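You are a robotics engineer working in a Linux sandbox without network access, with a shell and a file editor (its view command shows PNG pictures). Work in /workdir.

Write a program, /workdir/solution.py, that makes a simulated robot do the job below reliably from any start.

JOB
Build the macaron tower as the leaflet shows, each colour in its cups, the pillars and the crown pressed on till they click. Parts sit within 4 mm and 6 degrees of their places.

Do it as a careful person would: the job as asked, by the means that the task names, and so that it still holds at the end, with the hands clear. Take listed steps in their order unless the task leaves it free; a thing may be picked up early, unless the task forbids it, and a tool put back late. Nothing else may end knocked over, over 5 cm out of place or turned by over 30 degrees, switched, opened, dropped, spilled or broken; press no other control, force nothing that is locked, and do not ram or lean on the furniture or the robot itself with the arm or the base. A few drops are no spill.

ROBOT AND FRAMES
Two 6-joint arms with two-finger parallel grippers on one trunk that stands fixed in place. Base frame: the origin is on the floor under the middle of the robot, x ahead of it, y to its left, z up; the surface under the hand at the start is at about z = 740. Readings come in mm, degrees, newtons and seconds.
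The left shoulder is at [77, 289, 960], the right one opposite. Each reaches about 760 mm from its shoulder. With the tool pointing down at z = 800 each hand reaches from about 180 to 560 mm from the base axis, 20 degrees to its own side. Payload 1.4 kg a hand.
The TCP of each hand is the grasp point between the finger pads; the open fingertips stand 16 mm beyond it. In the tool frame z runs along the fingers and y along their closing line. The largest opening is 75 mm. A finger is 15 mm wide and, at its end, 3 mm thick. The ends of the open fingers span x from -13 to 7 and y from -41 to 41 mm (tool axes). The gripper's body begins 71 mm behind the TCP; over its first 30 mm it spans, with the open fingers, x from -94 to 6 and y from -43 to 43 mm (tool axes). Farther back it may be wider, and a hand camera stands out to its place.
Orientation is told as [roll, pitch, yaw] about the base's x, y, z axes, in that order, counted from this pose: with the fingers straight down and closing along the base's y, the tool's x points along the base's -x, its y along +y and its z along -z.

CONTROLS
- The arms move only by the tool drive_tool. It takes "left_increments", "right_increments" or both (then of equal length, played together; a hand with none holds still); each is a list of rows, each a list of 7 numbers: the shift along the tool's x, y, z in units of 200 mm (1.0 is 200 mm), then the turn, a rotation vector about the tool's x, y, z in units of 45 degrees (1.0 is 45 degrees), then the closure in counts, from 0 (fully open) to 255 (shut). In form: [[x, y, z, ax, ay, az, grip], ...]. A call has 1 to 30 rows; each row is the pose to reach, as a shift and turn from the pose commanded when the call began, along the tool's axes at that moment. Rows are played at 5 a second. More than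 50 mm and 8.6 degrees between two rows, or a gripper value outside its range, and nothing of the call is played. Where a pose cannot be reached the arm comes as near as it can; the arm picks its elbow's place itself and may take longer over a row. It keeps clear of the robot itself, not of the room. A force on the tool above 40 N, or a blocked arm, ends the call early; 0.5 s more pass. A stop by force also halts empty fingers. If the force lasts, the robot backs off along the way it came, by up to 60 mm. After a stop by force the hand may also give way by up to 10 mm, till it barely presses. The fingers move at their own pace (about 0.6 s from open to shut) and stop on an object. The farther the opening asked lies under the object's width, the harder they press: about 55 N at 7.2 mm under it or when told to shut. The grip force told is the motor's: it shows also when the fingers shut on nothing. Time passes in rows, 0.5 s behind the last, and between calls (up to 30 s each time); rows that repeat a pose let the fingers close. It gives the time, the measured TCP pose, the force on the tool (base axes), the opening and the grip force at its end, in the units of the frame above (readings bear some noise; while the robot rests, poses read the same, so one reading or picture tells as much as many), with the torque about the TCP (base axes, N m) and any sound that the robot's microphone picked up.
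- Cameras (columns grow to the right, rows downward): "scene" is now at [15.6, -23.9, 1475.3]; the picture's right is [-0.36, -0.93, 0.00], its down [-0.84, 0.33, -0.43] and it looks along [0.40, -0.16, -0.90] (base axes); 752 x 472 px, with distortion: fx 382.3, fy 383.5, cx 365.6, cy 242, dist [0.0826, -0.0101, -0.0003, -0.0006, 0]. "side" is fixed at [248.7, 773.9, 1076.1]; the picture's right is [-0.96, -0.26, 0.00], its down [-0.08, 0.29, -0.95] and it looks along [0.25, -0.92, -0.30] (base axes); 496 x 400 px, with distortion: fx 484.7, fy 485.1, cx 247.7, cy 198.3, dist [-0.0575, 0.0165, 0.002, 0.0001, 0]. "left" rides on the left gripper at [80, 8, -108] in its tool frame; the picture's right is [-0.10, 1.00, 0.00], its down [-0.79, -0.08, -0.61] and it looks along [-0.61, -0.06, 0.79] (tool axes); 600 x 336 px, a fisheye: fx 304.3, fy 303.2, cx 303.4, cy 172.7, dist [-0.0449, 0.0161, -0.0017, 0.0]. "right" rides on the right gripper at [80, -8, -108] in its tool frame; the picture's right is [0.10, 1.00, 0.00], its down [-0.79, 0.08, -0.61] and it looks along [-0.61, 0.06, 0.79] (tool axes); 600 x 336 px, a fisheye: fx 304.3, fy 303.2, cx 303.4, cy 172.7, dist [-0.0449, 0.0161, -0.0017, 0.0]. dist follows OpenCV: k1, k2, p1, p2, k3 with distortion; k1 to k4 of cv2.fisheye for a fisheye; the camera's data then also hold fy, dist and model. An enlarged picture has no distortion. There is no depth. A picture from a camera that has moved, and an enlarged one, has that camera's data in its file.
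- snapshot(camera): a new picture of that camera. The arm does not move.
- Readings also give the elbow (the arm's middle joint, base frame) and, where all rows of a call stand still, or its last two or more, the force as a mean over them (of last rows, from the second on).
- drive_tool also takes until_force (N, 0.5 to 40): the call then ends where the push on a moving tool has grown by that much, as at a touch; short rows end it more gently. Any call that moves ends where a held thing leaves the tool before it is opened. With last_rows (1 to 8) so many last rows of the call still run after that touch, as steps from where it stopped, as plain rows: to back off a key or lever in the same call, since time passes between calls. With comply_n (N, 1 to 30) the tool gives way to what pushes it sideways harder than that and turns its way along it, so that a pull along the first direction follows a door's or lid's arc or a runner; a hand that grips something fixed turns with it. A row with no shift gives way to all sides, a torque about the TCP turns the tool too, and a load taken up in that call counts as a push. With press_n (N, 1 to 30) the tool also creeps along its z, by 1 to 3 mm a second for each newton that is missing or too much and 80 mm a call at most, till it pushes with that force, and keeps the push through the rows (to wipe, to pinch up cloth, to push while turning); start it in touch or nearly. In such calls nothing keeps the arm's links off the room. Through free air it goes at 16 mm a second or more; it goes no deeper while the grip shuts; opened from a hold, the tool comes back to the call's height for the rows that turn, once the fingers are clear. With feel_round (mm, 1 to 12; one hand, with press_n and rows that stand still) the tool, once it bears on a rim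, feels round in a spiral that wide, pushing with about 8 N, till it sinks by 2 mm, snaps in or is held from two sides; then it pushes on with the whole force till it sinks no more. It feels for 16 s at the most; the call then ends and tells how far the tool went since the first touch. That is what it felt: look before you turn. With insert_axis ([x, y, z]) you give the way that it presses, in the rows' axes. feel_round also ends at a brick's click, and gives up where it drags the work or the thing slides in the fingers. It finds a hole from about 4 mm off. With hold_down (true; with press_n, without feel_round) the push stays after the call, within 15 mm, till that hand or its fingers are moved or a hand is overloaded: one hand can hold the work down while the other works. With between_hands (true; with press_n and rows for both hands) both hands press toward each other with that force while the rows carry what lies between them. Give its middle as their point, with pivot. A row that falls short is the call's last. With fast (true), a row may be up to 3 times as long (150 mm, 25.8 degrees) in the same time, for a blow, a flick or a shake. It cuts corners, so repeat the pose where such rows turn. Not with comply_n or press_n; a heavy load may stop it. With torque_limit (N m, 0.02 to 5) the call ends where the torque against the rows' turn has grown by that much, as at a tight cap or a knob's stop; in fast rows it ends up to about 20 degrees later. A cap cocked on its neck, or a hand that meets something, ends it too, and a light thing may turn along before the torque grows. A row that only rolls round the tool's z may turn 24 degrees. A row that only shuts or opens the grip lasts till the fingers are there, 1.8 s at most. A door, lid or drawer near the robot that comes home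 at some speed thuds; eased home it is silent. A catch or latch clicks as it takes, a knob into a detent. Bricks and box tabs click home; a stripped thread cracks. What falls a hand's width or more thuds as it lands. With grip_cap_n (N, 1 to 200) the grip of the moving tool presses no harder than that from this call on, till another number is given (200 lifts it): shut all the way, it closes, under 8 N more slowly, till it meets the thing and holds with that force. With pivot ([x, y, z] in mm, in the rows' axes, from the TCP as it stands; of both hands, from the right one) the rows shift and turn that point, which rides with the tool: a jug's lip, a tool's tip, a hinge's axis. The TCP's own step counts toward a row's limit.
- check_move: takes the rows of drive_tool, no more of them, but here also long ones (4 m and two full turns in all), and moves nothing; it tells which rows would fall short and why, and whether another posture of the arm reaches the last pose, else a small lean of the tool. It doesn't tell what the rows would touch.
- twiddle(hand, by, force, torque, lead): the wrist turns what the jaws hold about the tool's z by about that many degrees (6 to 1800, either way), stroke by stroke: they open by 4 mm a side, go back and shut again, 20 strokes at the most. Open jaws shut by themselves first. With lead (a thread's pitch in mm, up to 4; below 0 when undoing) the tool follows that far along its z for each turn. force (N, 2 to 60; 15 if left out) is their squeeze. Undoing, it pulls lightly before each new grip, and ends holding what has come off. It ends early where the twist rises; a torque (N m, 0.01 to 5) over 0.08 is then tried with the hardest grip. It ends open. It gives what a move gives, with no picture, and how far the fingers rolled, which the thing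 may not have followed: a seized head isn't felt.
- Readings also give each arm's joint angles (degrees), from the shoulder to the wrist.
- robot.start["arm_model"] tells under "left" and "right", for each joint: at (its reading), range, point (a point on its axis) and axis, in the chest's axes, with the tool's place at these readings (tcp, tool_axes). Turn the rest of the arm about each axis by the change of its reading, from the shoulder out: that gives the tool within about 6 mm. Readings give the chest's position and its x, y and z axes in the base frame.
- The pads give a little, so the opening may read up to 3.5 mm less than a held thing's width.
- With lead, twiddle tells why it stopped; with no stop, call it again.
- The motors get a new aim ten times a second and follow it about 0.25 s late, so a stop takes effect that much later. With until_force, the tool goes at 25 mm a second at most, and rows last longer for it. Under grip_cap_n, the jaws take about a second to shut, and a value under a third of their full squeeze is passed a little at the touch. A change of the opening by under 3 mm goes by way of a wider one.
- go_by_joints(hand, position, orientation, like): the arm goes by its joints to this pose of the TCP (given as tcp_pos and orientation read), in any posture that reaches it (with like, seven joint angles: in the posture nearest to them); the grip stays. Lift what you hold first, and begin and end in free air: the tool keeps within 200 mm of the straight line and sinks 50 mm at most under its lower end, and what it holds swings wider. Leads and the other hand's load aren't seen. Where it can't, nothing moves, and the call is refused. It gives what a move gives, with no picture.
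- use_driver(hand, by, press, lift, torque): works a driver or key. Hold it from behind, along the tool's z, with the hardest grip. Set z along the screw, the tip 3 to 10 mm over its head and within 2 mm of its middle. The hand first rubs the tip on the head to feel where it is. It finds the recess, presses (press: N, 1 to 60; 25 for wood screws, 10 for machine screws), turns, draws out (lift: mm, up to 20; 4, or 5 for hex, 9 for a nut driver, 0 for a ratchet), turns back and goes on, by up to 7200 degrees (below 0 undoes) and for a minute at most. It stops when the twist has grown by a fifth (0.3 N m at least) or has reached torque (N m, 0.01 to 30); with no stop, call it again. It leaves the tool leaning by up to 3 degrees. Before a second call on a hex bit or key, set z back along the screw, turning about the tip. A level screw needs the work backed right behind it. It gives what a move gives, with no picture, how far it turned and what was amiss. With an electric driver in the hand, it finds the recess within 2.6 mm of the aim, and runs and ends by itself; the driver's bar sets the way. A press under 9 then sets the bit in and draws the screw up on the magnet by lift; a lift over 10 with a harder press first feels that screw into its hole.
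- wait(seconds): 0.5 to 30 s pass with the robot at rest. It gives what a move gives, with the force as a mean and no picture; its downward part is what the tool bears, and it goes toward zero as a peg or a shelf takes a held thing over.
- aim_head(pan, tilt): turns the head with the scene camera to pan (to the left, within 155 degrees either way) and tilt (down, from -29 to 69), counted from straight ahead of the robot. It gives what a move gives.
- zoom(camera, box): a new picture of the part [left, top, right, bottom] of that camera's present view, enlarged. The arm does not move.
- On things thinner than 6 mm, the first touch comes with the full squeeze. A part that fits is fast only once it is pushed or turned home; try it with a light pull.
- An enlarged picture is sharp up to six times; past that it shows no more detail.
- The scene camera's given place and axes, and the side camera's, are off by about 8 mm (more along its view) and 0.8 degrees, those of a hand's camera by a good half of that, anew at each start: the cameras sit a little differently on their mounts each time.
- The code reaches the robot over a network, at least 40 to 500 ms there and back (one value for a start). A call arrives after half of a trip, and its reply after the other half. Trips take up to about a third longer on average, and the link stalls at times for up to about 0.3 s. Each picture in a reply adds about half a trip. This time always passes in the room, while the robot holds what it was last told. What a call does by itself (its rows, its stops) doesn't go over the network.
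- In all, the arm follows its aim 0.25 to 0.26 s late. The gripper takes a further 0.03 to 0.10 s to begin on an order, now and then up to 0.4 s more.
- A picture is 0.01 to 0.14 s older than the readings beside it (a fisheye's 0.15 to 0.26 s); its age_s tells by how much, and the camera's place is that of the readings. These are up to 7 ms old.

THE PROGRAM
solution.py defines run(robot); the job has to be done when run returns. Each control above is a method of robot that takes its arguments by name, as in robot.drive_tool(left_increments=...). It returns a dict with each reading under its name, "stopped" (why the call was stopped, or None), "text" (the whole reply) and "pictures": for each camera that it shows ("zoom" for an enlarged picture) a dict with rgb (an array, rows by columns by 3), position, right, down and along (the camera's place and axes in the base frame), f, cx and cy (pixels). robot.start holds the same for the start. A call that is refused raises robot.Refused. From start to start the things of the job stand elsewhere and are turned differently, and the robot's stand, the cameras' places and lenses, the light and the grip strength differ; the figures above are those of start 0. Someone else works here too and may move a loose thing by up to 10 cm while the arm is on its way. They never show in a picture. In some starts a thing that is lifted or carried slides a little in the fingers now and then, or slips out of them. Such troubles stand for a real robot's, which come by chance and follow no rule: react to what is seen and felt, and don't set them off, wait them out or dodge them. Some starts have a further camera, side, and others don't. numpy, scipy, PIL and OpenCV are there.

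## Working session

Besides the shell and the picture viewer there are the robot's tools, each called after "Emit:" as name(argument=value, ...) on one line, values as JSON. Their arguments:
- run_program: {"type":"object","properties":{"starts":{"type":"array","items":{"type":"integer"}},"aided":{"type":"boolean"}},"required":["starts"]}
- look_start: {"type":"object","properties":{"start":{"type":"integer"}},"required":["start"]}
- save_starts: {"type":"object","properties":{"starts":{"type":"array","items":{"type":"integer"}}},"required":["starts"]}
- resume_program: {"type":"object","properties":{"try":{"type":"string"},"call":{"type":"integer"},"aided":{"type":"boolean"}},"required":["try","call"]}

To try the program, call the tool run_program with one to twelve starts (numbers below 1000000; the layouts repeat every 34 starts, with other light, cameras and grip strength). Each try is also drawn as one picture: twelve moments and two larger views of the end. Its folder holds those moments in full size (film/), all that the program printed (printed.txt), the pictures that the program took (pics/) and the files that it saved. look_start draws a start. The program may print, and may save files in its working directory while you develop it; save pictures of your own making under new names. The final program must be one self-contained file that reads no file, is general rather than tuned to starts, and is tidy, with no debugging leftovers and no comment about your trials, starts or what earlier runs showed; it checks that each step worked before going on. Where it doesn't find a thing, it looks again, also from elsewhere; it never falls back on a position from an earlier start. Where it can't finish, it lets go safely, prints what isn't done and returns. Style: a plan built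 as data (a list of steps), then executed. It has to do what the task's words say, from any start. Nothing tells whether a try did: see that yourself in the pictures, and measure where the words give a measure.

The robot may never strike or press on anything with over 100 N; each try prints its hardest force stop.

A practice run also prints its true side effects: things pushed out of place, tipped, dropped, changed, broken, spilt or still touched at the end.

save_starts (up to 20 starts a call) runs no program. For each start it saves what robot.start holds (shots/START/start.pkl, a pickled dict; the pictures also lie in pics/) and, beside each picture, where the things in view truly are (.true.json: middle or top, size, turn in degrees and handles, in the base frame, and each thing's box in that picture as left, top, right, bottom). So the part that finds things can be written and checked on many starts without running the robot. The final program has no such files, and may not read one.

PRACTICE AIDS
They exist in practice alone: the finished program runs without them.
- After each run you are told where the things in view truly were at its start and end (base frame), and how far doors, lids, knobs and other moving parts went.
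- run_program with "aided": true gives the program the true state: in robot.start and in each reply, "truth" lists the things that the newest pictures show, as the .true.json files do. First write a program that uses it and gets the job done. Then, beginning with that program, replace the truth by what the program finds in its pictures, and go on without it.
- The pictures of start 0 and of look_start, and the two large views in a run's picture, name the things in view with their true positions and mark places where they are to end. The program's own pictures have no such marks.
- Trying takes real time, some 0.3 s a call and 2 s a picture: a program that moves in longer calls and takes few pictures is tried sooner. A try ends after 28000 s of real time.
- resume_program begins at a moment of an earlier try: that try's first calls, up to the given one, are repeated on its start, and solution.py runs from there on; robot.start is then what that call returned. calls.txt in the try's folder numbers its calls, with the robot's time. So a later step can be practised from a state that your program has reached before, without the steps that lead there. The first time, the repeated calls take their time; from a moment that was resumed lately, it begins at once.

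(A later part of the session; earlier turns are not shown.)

```bash
cd /workdir && ls -la . src dev && wc -l src/*.py && cat build.sh && cat src/10_head.py src/20_geom.py
```

```text
.:
total 128
drwxr-xr-x  9 agent agent  4096 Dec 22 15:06 .
drwxr-xr-x 22 root  root   4096 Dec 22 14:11 ..
drwxr-xr-x  2 agent agent  4096 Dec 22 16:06 __pycache__
-rwxr-xr-x  1 agent agent   211 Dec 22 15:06 build.sh
drwxr-xr-x  2 agent agent  4096 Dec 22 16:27 dev
drwxr-xr-x  2 agent agent  4096 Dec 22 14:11 pics
drwxr-xr-x 25 agent agent  4096 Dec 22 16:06 runs
drwxr-xr-x 36 agent agent  4096 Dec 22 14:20 shots
-rw-r--r--  1 agent agent 82112 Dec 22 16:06 solution.py
drwxr-xr-x  2 agent agent  4096 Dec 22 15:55 src
drwxr-xr-x  3 agent agent  4096 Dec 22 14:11 start0

dev:
total 518128
drwxr-xr-x 2 agent agent      4096 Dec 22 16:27 .
drwxr-xr-x 9 agent agent      4096 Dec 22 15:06 ..
-rw-r--r-- 1 agent agent       740 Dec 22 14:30 a1.py
-rw-r--r-- 1 agent agent      1024 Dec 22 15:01 a10.py
-rw-r--r-- 1 agent agent      1179 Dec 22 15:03 a11.py
-rw-r--r-- 1 agent agent      1435 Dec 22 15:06 a12.py
-rw-r--r-- 1 agent agent       451 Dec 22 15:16 a13.py
-rw-r--r-- 1 agent agent       450 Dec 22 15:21 a14.py
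-rw-r--r-- 1 agent agent       475 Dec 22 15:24 a15.py
-rw-r--r-- 1 agent agent       628 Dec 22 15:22 a16.py
-rw-r--r-- 1 agent agent       599 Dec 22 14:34 a2.py
-rw-r--r-- 1 agent agent      2200 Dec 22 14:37 a3.py
-rw-r--r-- 1 agent agent       284 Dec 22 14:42 a4.py
-rw-r--r-- 1 agent agent      3102 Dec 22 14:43 a5.py
-rw-r--r-- 1 agent agent      1687 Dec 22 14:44 a6.py
-rw-r--r-- 1 agent agent      1678 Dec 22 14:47 a7.py
-rw-r--r-- 1 agent agent       207 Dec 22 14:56 a8.py
-rw-r--r-- 1 agent agent      1014 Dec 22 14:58 a9.py
-rw-r--r-- 1 agent agent       589 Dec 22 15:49 b1.py
-rw-r--r-- 1 agent agent      2808 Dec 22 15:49 b2.py
-rw-r--r-- 1 agent agent       255 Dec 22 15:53 b3.py
-rw-r--r-- 1 agent agent       942 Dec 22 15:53 b4.py
-rw-r--r-- 1 agent agent       914 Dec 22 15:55 b5.py
-rw-r--r-- 1 agent agent       518 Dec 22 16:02 b6.py
-rw-r--r-- 1 agent agent       884 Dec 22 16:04 b7.py
-rw-r--r-- 1 agent agent      1085 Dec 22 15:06 base.py
-rw-r--r-- 1 agent agent 520755830 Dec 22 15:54 c31.pkl
-rw-r--r-- 1 agent agent     67146 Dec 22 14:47 cal.pkl
-rw-r--r-- 1 agent agent     83793 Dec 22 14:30 cal0.pkl
-rw-r--r-- 1 agent agent       852 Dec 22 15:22 calls.py
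-rw-r--r-- 1 agent agent         1 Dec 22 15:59 cfg.py
-rw-r--r-- 1 agent agent      1143 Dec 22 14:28 e1.py
-rw-r--r-- 1 agent agent      1211 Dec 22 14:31 e2.py
-rw-r--r-- 1 agent agent      1383 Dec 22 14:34 e3.py
-rw-r--r-- 1 agent agent      1542 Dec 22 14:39 e4.py
-rw-r--r-- 1 agent agent      1085 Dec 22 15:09 e5.py
-rw-r--r-- 1 agent agent      1571 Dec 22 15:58 e6.py
-rw-r--r-- 1 agent agent       737 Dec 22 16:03 e7.py
-rw-r--r-- 1 agent agent       304 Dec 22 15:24 ed.py
-rw-r--r-- 1 agent agent       593 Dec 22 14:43 fing.pkl
-rw-r--r-- 1 agent agent      4295 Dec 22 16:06 full.py
-rw-r--r-- 1 agent agent      1199 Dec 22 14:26 kin0.py
-rw-r--r-- 1 agent agent       885 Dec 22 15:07 l010.py
-rw-r--r-- 1 agent agent   2758769 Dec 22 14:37 leaflet.png
-rw-r--r-- 1 agent agent      3631 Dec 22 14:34 lib0.py
-rw-r--r-- 1 agent agent      4357 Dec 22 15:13 m0.png
-rw-r--r-- 1 agent agent      4420 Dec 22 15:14 m1.png
-rw-r--r-- 1 agent agent      4378 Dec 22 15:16 m4.png
-rw-r--r-- 1 agent agent         1 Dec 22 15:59 more.py
-rw-r--r-- 1 agent agent      2023 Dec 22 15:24 off.py
-rw-r--r-- 1 agent agent      1272 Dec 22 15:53 p1.py
-rw-r--r-- 1 agent agent      2901 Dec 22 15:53 p2.py
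-rw-r--r-- 1 agent agent      4047 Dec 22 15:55 p3.py
-rw-r--r-- 1 agent agent       358 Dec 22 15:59 p4.py
-rw-r--r-- 1 agent agent      5752 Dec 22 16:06 p5.py
-rw-r--r-- 1 agent agent       714 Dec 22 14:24 reach.py
-rw-r--r-- 1 agent agent      1232 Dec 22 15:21 rp.py
-rw-r--r-- 1 agent agent   1531123 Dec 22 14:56 s1.png
-rw-r--r-- 1 agent agent      1343 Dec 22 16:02 see.py
-rw-r--r-- 1 agent agent       554 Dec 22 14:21 sheet.py
-rw-r--r-- 1 agent agent       818 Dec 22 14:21 summ.py
-rw-r--r-- 1 agent agent   3012639 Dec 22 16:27 t.png
-rw-r--r-- 1 agent agent   2068022 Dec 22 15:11 t2.png
-rw-r--r-- 1 agent agent       674 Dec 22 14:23 tile.py
-rw-r--r-- 1 agent agent       648 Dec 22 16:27 tr.py
-rw-r--r-- 1 agent agent      4943 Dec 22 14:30 vis0.py
-rw-r--r-- 1 agent agent      2421 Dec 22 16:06 wrap.py

src:
total 96
drwxr-xr-x 2 agent agent  4096 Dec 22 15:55 .
drwxr-xr-x 9 agent agent  4096 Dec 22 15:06 ..
-rw-r--r-- 1 agent agent  3529 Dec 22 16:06 10_head.py
-rw-r--r-- 1 agent agent  7167 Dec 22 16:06 20_geom.py
-rw-r--r-- 1 agent agent 14472 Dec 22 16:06 30_view.py
-rw-r--r-- 1 agent agent 16467 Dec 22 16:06 40_room.py
-rw-r--r-- 1 agent agent 11435 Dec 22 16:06 50_hand.py
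-rw-r--r-- 1 agent agent  7781 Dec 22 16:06 60_survey.py
-rw-r--r-- 1 agent agent  6350 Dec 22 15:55 70_grasp.py
-rw-r--r-- 1 agent agent  8195 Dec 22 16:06 80_build.py
   88 src/10_head.py
  182 src/20_geom.py
  284 src/30_view.py
  311 src/40_room.py
  236 src/50_hand.py
  158 src/60_survey.py
  137 src/70_grasp.py
  207 src/80_build.py
 1603 total
#!/bin/sh
# usage: build.sh [dev/tail.py]
cd /workdir
if [ -n "$1" ]; then cat src/*.py dev/wrap.py "$1" > solution.py; else cat src/*.py > solution.py; fi
python3 -m py_compile solution.py && wc -l solution.py
"""Builds the macaron tower that the leaflet shows.

Each hand camera is calibrated against its own fingers, and each arm against the tower's base. Things are
found by colour and then located by fitting their outlines. The right hand builds; whatever lies beyond its
easy reach is first brought nearer. Lengths are in mm and angles in degrees.
"""
import copy
import functools
import itertools
from collections import Counter
from dataclasses import dataclass

import cv2
import numpy as np
from scipy.ndimage import distance_transform_edt, map_coordinates
from scipy.optimize import least_squares
from scipy.spatial.transform import Rotation

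# ---------------------------------------------------------------------------------------------- the job

# The leaflet's steps. A cup's angle is counted round the tower, as in the leaflet's view from above.
PLAN = [
    ("fill", "pink", "base", 0), ("fill", "yellow", "base", 60), ("fill", "pink", "base", 120),
    ("fill", "yellow", "base", 180), ("fill", "pink", "base", 240), ("fill", "yellow", "base", 300),
    ("press", "long pillar", "base"),
    ("stack", "large tier", "long pillar"),
    ("fill", "green", "large tier", 45), ("fill", "brown", "large tier", 135),
    ("fill", "green", "large tier", 225), ("fill", "brown", "large tier", 315),
    ("press", "short pillar", "large tier"),
    ("stack", "small tier", "short pillar"),
    ("fill", "purple", "small tier", 30), ("fill", "purple", "small tier", 150),
    ("fill", "purple", "small tier", 270),
    ("press", "crown", "small tier"),
    ("fill", "blue", "crown", 0),
]

TABLE = 740.0
STAND_FRONT, STAND_TOP, STAND_HALF_WIDTH, MAST_RADIUS = 155.0, 852.0, 435.0, 60.0
UP = np.array([0.0, 0.0, 1.0])


@dataclass(frozen=True)
class Shape:
    """A round part. Its origin is the middle of its underside; a solid is a list of (radius, height)."""
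    colour: str
    solids: tuple
    cups: tuple = ()
    cup_circle: float = 0.0
    floor: float = 0.0        # the height of the cups' floors
    seat: float = 0.0         # the height at which the tower's next part sits

    @property
    def radius(self):
        return max(r for solid in self.solids for r, _ in solid)

    @property
    def height(self):
        return max(z for solid in self.solids for _, z in solid)


def cylinder(radius, low, high, bevel=0.7):
    return (radius, low), (radius, high - bevel), (radius - bevel, high)


def pillar(body):
    return Shape("gold", (cylinder(12.7, 0, body), cylinder(7.7, body, body + 22, 1.2),
                          cylinder(5.7, body + 22, body + 35.7, 1.2)), seat=body)


CUP_INNER, CUP_LIP, CUP_OUTER, CUP_HEIGHT = 17.3, 22.5, 23.7, 5.0
MACARON = ((10, 0), (17, 2), (19.8, 4.5), (20.8, 8), (20.8, 18), (19.8, 21.5), (17, 24), (10, 26))
FLAVOURS = ("pink", "yellow", "green", "brown", "purple", "blue")
SHAPES = {
    "base": Shape("white", (cylinder(99, 0, 18, 2), cylinder(15.5, 18, 30), cylinder(6, 30, 44, 1.2)),
                  (0, 60, 120, 180, 240, 300), 68.0, 18.0, 30.0),
    "large tier": Shape("white", (cylinder(80, 0, 4), cylinder(15, 4, 22)), (45, 135, 225, 315), 52.0, 4.0, 22.0),
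    "small tier": Shape("white", (cylinder(70, 0, 4), cylinder(15, 4, 22)), (30, 150, 270), 42.0, 4.0, 22.0),
    "long pillar": pillar(54),
    "short pillar": pillar(38),
    "crown": Shape("gold", (cylinder(12.7, 0, 36), cylinder(24.1, 36, 43)), (0,), 0.0, 38.0),
    **{flavour: Shape(flavour, (MACARON,)) for flavour in FLAVOURS},
}


class Trouble(Exception):
    """A step did not come off."""


# ---------------------------------------------------------------------------------------------- geometry

def turn(vector):
    """The rotation matrix of a rotation vector."""
    return Rotation.from_rotvec(vector, degrees=True).as_matrix()


def turn_of(matrix):
    return Rotation.from_matrix(matrix).as_rotvec(degrees=True)


def about_x(angle):
    c, s = np.cos(np.radians(angle)), np.sin(np.radians(angle))
    return np.array([[1, 0, 0], [0, c, -s], [0, s, c]])


def about_y(angle):
    c, s = np.cos(np.radians(angle)), np.sin(np.radians(angle))
    return np.array([[c, 0, s], [0, 1, 0], [-s, 0, c]])


def about_z(angle):
    c, s = np.cos(np.radians(angle)), np.sin(np.radians(angle))
    return np.array([[c, -s, 0], [s, c, 0], [0, 0, 1]])


def unit(vectors):
    return vectors / (np.linalg.norm(vectors, axis=-1, keepdims=True) + 1e-12)


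def heading(vector):
    return np.degrees(np.arctan2(vector[1], vector[0]))


def toward(angle):
    return about_z(angle)[:, 0]


def wrap(angle, period=360):
    return (angle + period / 2) % period - period / 2


def flat_distance(a, b):
    return float(np.hypot(a[0] - b[0], a[1] - b[1]))


def circle(count):
    angles = np.linspace(0, 2 * np.pi, count, endpoint=False)
    return np.stack([np.cos(angles), np.sin(angles), 0 * angles], -1)


class Pose:
    """A place p and axes R (as columns)."""

    def __init__(self, p, R=None):
        self.p = np.array(p, float)
        self.R = np.eye(3) if R is None else R

    def __matmul__(self, other):
        return Pose(self.at(other.p), self.R @ other.R)

    def at(self, points):
        return np.asarray(points, float) @ self.R.T + self.p

    def local(self, points):
        return (np.asarray(points, float) - self.p) @ self.R

    def inverse(self):
        return Pose(-self.p @ self.R, self.R.T)

    def shifted(self, shift):
        return Pose(self.p + shift, self.R)

    def nudged(self, change):
        return Pose(self.p + change[:3], turn(change[3:6]) @ self.R)

    def change_to(self, other):
        return np.r_[other.p - self.p, turn_of(other.R @ self.R.T)]

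    @property
    def yaw(self):
        return heading(self.R[:, 0])

    @property
    def tilt(self):
        return np.degrees(np.arccos(np.clip(self.R[2, 2], -1, 1)))


def upright(pose):
    return Pose(pose.p, about_z(pose.yaw))


# ---------------------------------------------------------------------------------------------- the arms' joints

TOOL_DOWN = np.diag([-1.0, 1.0, -1.0])
SIDE = {"left": -1, "right": 1}
SHOULDER = {"left": np.array([60.0, 300.0, 960.0]), "right": np.array([60.0, -300.0, 960.0])}
UPPER_ARM, FOREARM, WRIST = 264.0, np.array([245.0, 0.0, 60.0]), 74.0
WRIST_TO_TCP = np.array([44.0, 0.0, 166.3])
JOINT_RANGE = np.array([[-148, 173], [-88, 118], [2, 175], [-88, 88], [2, 178], [-118, 118]])


def tool_axes(bearing, pitch, roll=0.0):
    """The fingers point down, are swung out by pitch toward the bearing, and rolled about their own length."""
    return about_z(bearing) @ about_y(-pitch) @ about_z(roll) @ TOOL_DOWN


def chain(hand, q):
    """The tool's pose and the places of shoulder, elbow, forearm's end and wrist at the joint angles q."""
    side = SIDE[hand]
    plane = about_z(side * q[0])
    shoulder = SHOULDER[hand] + 20 * plane[:, 0]
    elbow = shoulder + UPPER_ARM * (plane @ about_y(q[1]))[:, 2]
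    knuckle = elbow + plane @ about_y(q[1] + q[2] - 90) @ FOREARM
    axes = plane @ about_y(q[1] + q[2] + q[3] - 180)
    wrist = knuckle - WRIST * axes[:, 2]
    tool = axes @ about_x(-side * (q[4] - 90)) @ about_z(-side * q[5]) @ TOOL_DOWN
    return Pose(wrist + tool @ WRIST_TO_TCP, tool), (shoulder, elbow, knuckle, wrist), axes


def forward(hand, q):
    return chain(hand, q)[0]


def inverse(hand, pose):
    """The joint angles for a pose, elbow up; None where it is too far."""
    side = SIDE[hand]
    wrist = pose.at(-WRIST_TO_TCP) - SHOULDER[hand]
    bearing = heading(wrist)
    m = about_z(-bearing) @ pose.R @ TOOL_DOWN
    pitch = np.arctan2(m[0, 2], m[2, 2])
    swing, spin = np.degrees([np.arcsin(-m[1, 2]), np.arctan2(m[1, 0], m[1, 1])])
    out, up = np.hypot(wrist[0], wrist[1]) - 20 + WRIST * np.sin(pitch), wrist[2] + WRIST * np.cos(pitch)
    span, fore = np.hypot(out, up), np.linalg.norm(FOREARM)
    if not 60 < span < UPPER_ARM + fore:
        return None
    lift = np.arctan2(out, up) - np.arccos((UPPER_ARM ** 2 + span ** 2 - fore ** 2) / (2 * UPPER_ARM * span))
    bend = (np.pi - np.arccos((UPPER_ARM ** 2 + fore ** 2 - span ** 2) / (2 * UPPER_ARM * fore))
            + np.arctan2(FOREARM[2], FOREARM[0]))
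    lift, bend, pitch = np.degrees([lift, bend, pitch])
    return np.array([side * bearing, lift, bend, pitch + 180 - lift - bend, 90 - side * swing, -side * spin])


def gravity_arms(hand, q):
    """How hard the arm's weight turns each joint; about 1 at full stretch."""
    tool, joints, axes = chain(hand, q)
    middles = np.vstack([(np.array(joints[:-1]) + joints[1:]) / 2, tool.at([-44, 0, -110])])
    masses = np.array([1.4, 1.2, 0.7, 0.8])
    moments = np.array([masses[k:] @ (middles[k:] - joint) for k, joint in enumerate(joints)])
    torques = moments[:, [1, 0, 2]] * [-1, 1, 0]
    return np.r_[0, torques[:3] @ axes[:, 1] / [1500, 650, 130], -SIDE[hand] * torques[3] @ axes[:, 0] / 45, 0]


def gripper_spheres(opening):
    """Spheres (x, y, z, radius) that cover the gripper and its camera, in tool axes."""
    front = [(7, 0, 16), (7, 3, 16), (7, 0, 8), (7, 4.5, 8), (7, 0, 0), (7, 6, 0), (7, 7, -8), (7, 0, -16),
             (7, 10, -16), (7, 13, -24), (7, 0, -32), (7, 17, -32), (7, 27, -46), (7, 0, -48), (7, 28, -62)]
    back = [(-1, 3, 16), (-8, 0, 16), (-8, 3, 16), (-15, 2, 8), (-22, 3, 0), (-22, 7, -12), (-30, 3, -9),
            (-38, 4, -18), (-25, 14, -32), (-47, 5, -27), (-57, 6, -36), (-35, 24, -52), (-75, 10, -46),
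            (-65, 24, -54), (-94, 0, -52), (-94, 22, -54)]
    finger = np.c_[np.array(front + back) + [0, opening / 2, 0], np.zeros(len(front + back))]
    finger[:, 3] = np.clip(-0.08 * finger[:, 2], 0, 4)
    palm = [(x, y, -86, 20) for x in (-78, -44, -10) for y in (-28, 0, 28)]
    barrel = [(-44, 0, z, 35) for z in (-115, -145, -175)]
    rod = [(x, 0, -119, 8) for x in (0, 15, 30, 45, 60)]
    return np.vstack([finger, finger * [1, -1, 1, 1], palm, barrel, rod])


def arm_spheres(hand, q, tool_spheres):
    """Spheres that cover the tool, the links from the elbow on, and the shoulder with the upper arm."""
    tool, (shoulder, elbow, knuckle, wrist), axes = chain(hand, q)
    links = np.vstack([np.c_[np.linspace(elbow, knuckle, 6), np.full(6, 55)], np.r_[(knuckle + wrist) / 2, 45],
                       np.r_[wrist + 50 * axes[:, 0], 40], np.r_[wrist + 78 * axes[:, 0], 40]])
    root = np.vstack([np.r_[SHOULDER[hand] - 40 * UP, 60], np.c_[np.linspace(shoulder, elbow, 7)[:4], [62, 55, 50, 50]]])
    return np.c_[tool.at(tool_spheres[:, :3]), tool_spheres[:, 3]], links, root


def apart(spheres, others):
    """Each sphere's distance from the nearest of the others."""
    return (np.linalg.norm(spheres[:, None, :3] - others[:, :3], axis=-1) - others[:, 3]).min(1) - spheres[:, 3]
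```

```bash
cd /workdir && cat src/30_view.py
```

```text
# ---------------------------------------------------------------------------------------------- pictures

# Tints as (log red/green, log blue/green), with the table's own tint as the point of reference.
TINT = {name: np.array(tint) for name, tint in {
    "table": (-0.15, 0.10), "white": (0.03, -0.08), "gold": (0.25, -0.83), "pink": (0.50, 0.12),
    "yellow": (0.14, -0.84), "green": (-0.22, -0.56), "brown": (0.35, -0.31), "purple": (0.25, 0.37),
    "blue": (-0.42, 0.21)}.items()}


def finger_outline(opening):
    """The two fingers' outlines as the hand camera sees them, in tool axes."""
    one = np.array([(7, 16.0, -32), (7, 12.7, -24), (7, 9.3, -16), (7, 6.8, -8), (7, 5.5, 0), (7, 4.15, 8),
                    (7, 2.85, 15), (7, 2.4, 16), (7, 0, 16), (-2.5, 0, 16), (-6.2, 0, 13), (-10.9, 0, 8),
                    (-17.7, 0, 0), (-24.7, 0, -10), (-30.9, 0, -20), (-37.3, 0, -30)]) + [0, opening / 2, 0]
    return one, one * [1, -1, 1]


def tints(rgb):
    logs = np.log(rgb.astype(float) + 4)
    return np.stack([logs[..., 0] - logs[..., 1], logs[..., 2] - logs[..., 1]], -1)


def stand_hides(eye, point):
    """Whether the robot's own stand lies between the eye and a thing at a point."""
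    share = (STAND_FRONT + 15 - eye[0]) / max(point[0] - eye[0], 1e-6)
    _, y, z = eye + share * (point - eye)
    return 0 < share and z < STAND_TOP and abs(y) < STAND_HALF_WIDTH


class View:
    """A hand camera's picture, with the camera's calibrated pose."""

    def __init__(self, picture, hand):
        self.hand, self.joints, self.opening = hand, hand.joints, hand.opening
        self.place()
        self.focal = np.array([picture["f"], picture.get("fy", picture["f"])])
        self.centre = np.array([picture["cx"], picture["cy"]])
        self.bend = picture["dist"] if picture.get("model") == "fisheye" else None
        self.rgb = cv2.GaussianBlur(picture["rgb"].astype(np.float32), (0, 0), 0.8)
        self.value = self.rgb.max(-1)
        self.shape = self.value.shape
        self.balance(hand.cast)

    def balance(self, cast):
        self.cast, self.tint, self.maps = cast, (tints(self.rgb) - cast).astype(np.float32), {}

    def place(self):
        self.tool = self.hand.pose_at(self.joints)
        self.camera = self.tool @ self.hand.mount

    def in_tool_axes(self):
        view = copy.copy(self)
        view.tool, view.camera = Pose([0, 0, 0]), self.hand.mount
        return view

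    def fisheye_gain(self, angle):
        return 1 + sum(k * angle ** (2 * i + 2) for i, k in enumerate(self.bend))

    def project(self, points, camera=None):
        local = (camera or self.camera).local(points)
        if self.bend is None:
            return local[..., :2] / np.maximum(local[..., 2:], 1.0) * self.focal + self.centre
        off = np.hypot(local[..., 0], local[..., 1]) + 1e-9
        angle = np.minimum(np.arctan2(off, local[..., 2]), 1.6)
        return local[..., :2] * (angle * self.fisheye_gain(angle) / off)[..., None] * self.focal + self.centre

    def rays(self, pixels):
        xy = (np.asarray(pixels, float) - self.centre) / self.focal
        if self.bend is None:
            return unit(np.concatenate([xy, np.ones_like(xy[..., :1])], -1)) @ self.camera.R.T
        angle = bent = np.linalg.norm(xy, axis=-1, keepdims=True) + 1e-9
        for _ in range(5):
            angle = bent / self.fisheye_gain(angle)
        return np.concatenate([xy * np.sin(angle) / bent, np.cos(angle)], -1) @ self.camera.R.T

    def on_level(self, pixels, z):
        rays = self.rays(pixels)
        return self.camera.p + rays * (z - self.camera.p[2]) / np.minimum(rays[..., 2:], -1e-3)

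    def shows(self, point):
        column, row = self.project(point)
        return (0 < column < self.shape[1] and 0 < row < self.shape[0]
                and flat_distance(point, self.camera.p) < 2.2 * (self.camera.p[2] - point[2])
                and not stand_hides(self.camera.p, point))

    def scale(self, point):
        """Pixels for each mm at a point."""
        across = unit(np.cross(point - self.camera.p, self.camera.R[:, 1]))
        return float(np.linalg.norm(self.project(point + across) - self.project(point)))

    def sample(self, image, pixels, outside=0.0):
        return map_coordinates(image, [pixels[..., 1], pixels[..., 0]], order=1, cval=outside, output=float)

    def colour_maps(self, colour):
        """Two maps of a colour. The likeness is 1 on that colour, 0 on white or on the table and less on other
        colours. The strength grows in step with the colour's share of a pixel, so it is true to edges."""
        if colour not in self.maps:
            origin = TINT["table" if colour == "blue" else "white"]
            span = np.linalg.norm(TINT[colour] - origin)
            way = (TINT[colour] - origin) / span
            offset = self.tint - origin
            aside = np.maximum(np.abs(offset @ [way[1], -way[0]]) - 0.2 * span, 0)
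            likeness = np.maximum(np.minimum(offset @ way, span) - aside, -0.5 * span) / span
            balanced = (self.rgb[..., ::2] + 4) * np.exp(-self.cast - origin) - self.rgb[..., 1:2] - 4
            self.maps[colour] = likeness.astype(np.float32), (balanced @ way).astype(np.float32)
        return self.maps[colour]

    def likeness(self, colour):
        return self.colour_maps(colour)[0]

    def paint(self, mask, outline):
        cv2.fillPoly(mask, [np.round(np.clip(outline, -4000, 4000)).astype(np.int32)], 1)

    def hidden(self, solids=(), margin=1.5):
        """Where the hand or the given solids (clouds of points) block the view."""
        mask = np.zeros(self.shape, np.uint8)
        for side, outline in zip((1, -1), finger_outline(self.opening)):
            root = np.array([(-48, 0, -45), (-60, 0, -60), (7, 0, -60), (7, 30, -60), (7, 27, -46)])
            root = (root + [0, self.opening / 2, 0]) * [1, side, 1]
            self.paint(mask, self.project(self.tool.at(np.vstack([outline, root]))))
        palm = [(7, y, -56) for y in np.linspace(-62, 62, 9)] + [(30, y, -100) for y in np.linspace(62, -62, 9)]
        self.paint(mask, self.project(self.tool.at(palm)))
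        for cloud in solids:
            self.paint(mask, cv2.convexHull(self.project(cloud).astype(np.float32))[:, 0])
        size = int(round(margin * self.focal[0] / 160))
        mask = cv2.dilate(mask, cv2.getStructuringElement(cv2.MORPH_ELLIPSE, (2 * size + 1,) * 2))
        mask[self.value < 10] = 1
        return mask


# ---------------------------------------------------------------------------------------------- outlines

def cloud(solid, middle=(0, 0, 0)):
    ring = circle(96 if solid[0][0] > 50 else 48)
    return np.vstack([ring * radius + UP * z for radius, z in solid]) + middle


def clouds(name, pose):
    return [pose.at(cloud(solid)) for solid in SHAPES[name].solids]


def cup_places(name):
    shape = SHAPES[name]
    return [toward(angle) * shape.cup_circle + UP * shape.floor for angle in shape.cups]


def silhouette(view, pose, points, count):
    """Points along a convex solid's outline, in its own axes, and the outline's outward normals in the picture."""
    pixels = view.project(pose.at(points))
    order = cv2.convexHull(pixels.astype(np.float32), returnPoints=False)[:, 0]
    order = np.r_[order, order[0]]
    length = np.r_[0, np.cumsum(np.linalg.norm(np.diff(pixels[order], axis=0), axis=1))]
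    at = np.linspace(0, length[-1], count, endpoint=False)

    def along(values, where):
        return np.stack([np.interp(where % (length[-1] + 1e-9), length, v) for v in values[order].T], -1)

    step = length[-1] / count / 3
    tangents = unit(along(pixels, at + step) - along(pixels, at - step))
    normals = tangents[:, ::-1] * [1, -1]
    if np.sum(normals * (along(pixels, at) - pixels.mean(0))) < 0:
        normals = -normals
    return along(points, at), normals


def outline_of(view, name, pose):
    """The edges by which a part is located: points in its own axes, normals in the picture, and their colour."""
    shape = SHAPES[name]
    pieces = []
    if shape.colour == "white":
        eye = pose.local(view.camera.p)
        for middle in cup_places(name):
            pieces.append(silhouette(view, pose, cloud(cylinder(CUP_OUTER, 0, CUP_HEIGHT), middle), 36))
            ways = circle(32)
            steep = ways @ (eye - middle) - CUP_INNER > (eye - middle)[2] * (CUP_LIP - CUP_INNER) / CUP_HEIGHT
            points = middle + np.where(steep[:, None], ways * CUP_LIP + UP * CUP_HEIGHT, ways * CUP_INNER)
            tangents = unit(view.project(pose.at(points + np.cross(UP, ways))) - view.project(pose.at(points)))
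            pieces.append((points, tangents[:, ::-1] * [1, -1]))
        covers = [cloud(solid) for solid in shape.solids[1:]]
        owners = [None] * len(pieces)
    else:
        covers = [cloud(solid) for solid in shape.solids]
        pieces = [silhouette(view, pose, points, 72 if len(covers) == 1 else 48) for points in covers]
        owners = range(len(pieces))
    hulls = [cv2.convexHull(view.project(pose.at(points)).astype(np.float32)) for points in covers]
    kept = []
    for (points, normals), owner in zip(pieces, owners):
        pixels = view.project(pose.at(points))
        free = np.ones(len(points), bool)
        for index, hull in enumerate(hulls):
            if index != owner:
                free &= [cv2.pointPolygonTest(hull, (float(u), float(v)), True) < -1.5 for u, v in pixels]
        kept.append((points[free], normals[free]))
    return np.vstack([p for p, _ in kept]), np.vstack([n for _, n in kept])


def find_edges(view, colour, pixels, normals, reach, hidden):
    """Looks along each normal for the place where the colour ends. Gives the offsets, and which can be seen
    and which were found."""
    steps = np.arange(-reach - 3, reach + 3.1, 0.5)
    line = pixels[:, None] + steps[:, None] * normals[:, None]
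    like, strength = (view.sample(image, line) for image in view.colour_maps(colour))
    blocked = view.sample(hidden, line, 1.0) > 0
    slope = strength[:, 3:-5] - strength[:, 5:-3]
    usable = (like[:, :-8] > 0.3) & (like[:, :-8] - like[:, 8:] > 0.25) & ~blocked[:, :-8] & ~blocked[:, 8:]
    steps = steps[4:-4]
    merit = slope / (np.abs(strength[:, :-8]) + 10) * (1 - 0.3 * (steps / steps[-1]) ** 2)
    peaks = (slope[:, 1:-1] >= slope[:, :-2]) & (slope[:, 1:-1] >= slope[:, 2:])
    usable[:, 1:-1] &= peaks
    best = np.argmax(np.where(usable, merit, -1)[:, 1:-1], axis=1) + 1
    rows = np.arange(len(best))
    before, peak, after = (slope[rows, best + k] for k in (-1, 0, 1))
    offsets = steps[best] + 0.5 * np.clip(0.5 * (before - after) / (before - 2 * peak + after - 1e-9), -1, 1)
    return offsets, ~blocked[:, blocked.shape[1] // 2], usable[rows, best]


@dataclass
class Fit:
    pose: Pose
    share: float = 0.0            # of the visible outline, the part where an edge lies
    seen: float = 0.0             # of the whole outline, the part that is visible
    information: np.ndarray = None

    @property
    def good(self):
        return self.share > 0.6 and self.seen > 0.15


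def fit_outline(view, name, guess, spread, covers=(), reach=5.0, expected=None):
    """Moves a part's outline onto the picture's edges. spread says how far its place (3) and turn (3) may lie
    from the expected pose; covers are clouds of what stands before it."""
    colour = "gold" if SHAPES[name].colour == "white" else SHAPES[name].colour
    hidden, scale, pose = view.hidden(covers), view.scale(guess.p), guess
    expected, spread = expected or guess, np.maximum(spread, 1e-3)
    noise = 0.5 + 0.25 * scale
    fit = Fit(guess)
    for span in (reach, reach, reach / 2, 1.5, 1.2):
        points, normals = outline_of(view, name, pose)
        pixels = view.project(pose.at(points))
        offsets, visible, found = find_edges(view, colour, pixels, normals, max(2.0, span * scale), hidden)
        if found.sum() < 10:
            return Fit(guess, 0.0, float(visible.mean()))
        points, normals, offsets, pixels = points[found], normals[found], offsets[found], pixels[found]
        slopes = np.stack([np.sum((view.project(pose.nudged(0.01 * way).at(points)) - pixels) * normals, 1) / 0.01
                           for way in np.eye(6)] + [np.ones(len(points))], -1)
        prior = np.diag(1 / np.r_[spread, 0.4 if SHAPES[name].colour == "white" else 0.05] ** 2)
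        pull = prior @ np.r_[pose.change_to(expected), 0]
        change = np.zeros(7)
        for width in (4, 2, 1, 1, 1):
            weights = 1 / (1 + ((offsets - slopes @ change) / (width * noise)) ** 2) / (2 * noise) ** 2
            information = slopes.T @ (slopes * weights[:, None])
            change = np.linalg.solve(information + prior, slopes.T @ (weights * offsets) + pull)
        pose = pose.nudged(change)
        on_edge = np.abs(offsets - slopes @ change) < 1.6 * noise
        information = information[:6, :6] - np.outer(information[6, :6], information[6, :6]) / (information + prior)[6, 6]
        fit = Fit(pose, on_edge.sum() / max(visible.sum(), on_edge.sum(), 1), float(visible.mean()), information)
    return fit


def nominal_mount(hand):
    side = SIDE[hand]
    along, right = unit(np.array([-0.609, 0.0605 * side, 0.791])), np.array([0.0975 * side, 0.995, 0.0])
    right = unit(right - along * (right @ along))
    return Pose([80, -8 * side, -108], np.array([right, np.cross(along, right), along]).T)


def fit_mount(view, mount):
    """The camera's true place on the hand, from where the open fingers show; and the fit's error in pixels."""
    dark = view.value < np.mean(np.percentile(view.value, [12, 70]))
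    distance = np.where(dark, 0.5 - distance_transform_edt(dark), distance_transform_edt(~dark) - 0.5)
    distance = cv2.GaussianBlur(distance, (0, 0), 0.7)
    points = np.vstack([np.linspace(a, b, 4, endpoint=False) for outline in finger_outline(view.opening)
                        for a, b in zip(outline, outline[1:])])

    def misses(change):
        return view.sample(distance, view.project(points, mount.nudged(change)), 10.0)

    grid = (np.r_[shift, 0, 0, 0] for shift in itertools.product(range(-12, 13, 3), repeat=3))
    start = min(grid, key=lambda change: np.minimum(np.abs(misses(change)), 10).sum())
    change = least_squares(lambda x: np.r_[misses(x) / 2, x[:3] / 5, x[3:] / 0.08], start,
                           loss="soft_l1", f_scale=0.5).x
    return mount.nudged(change), float(np.median(np.abs(misses(change))))
```

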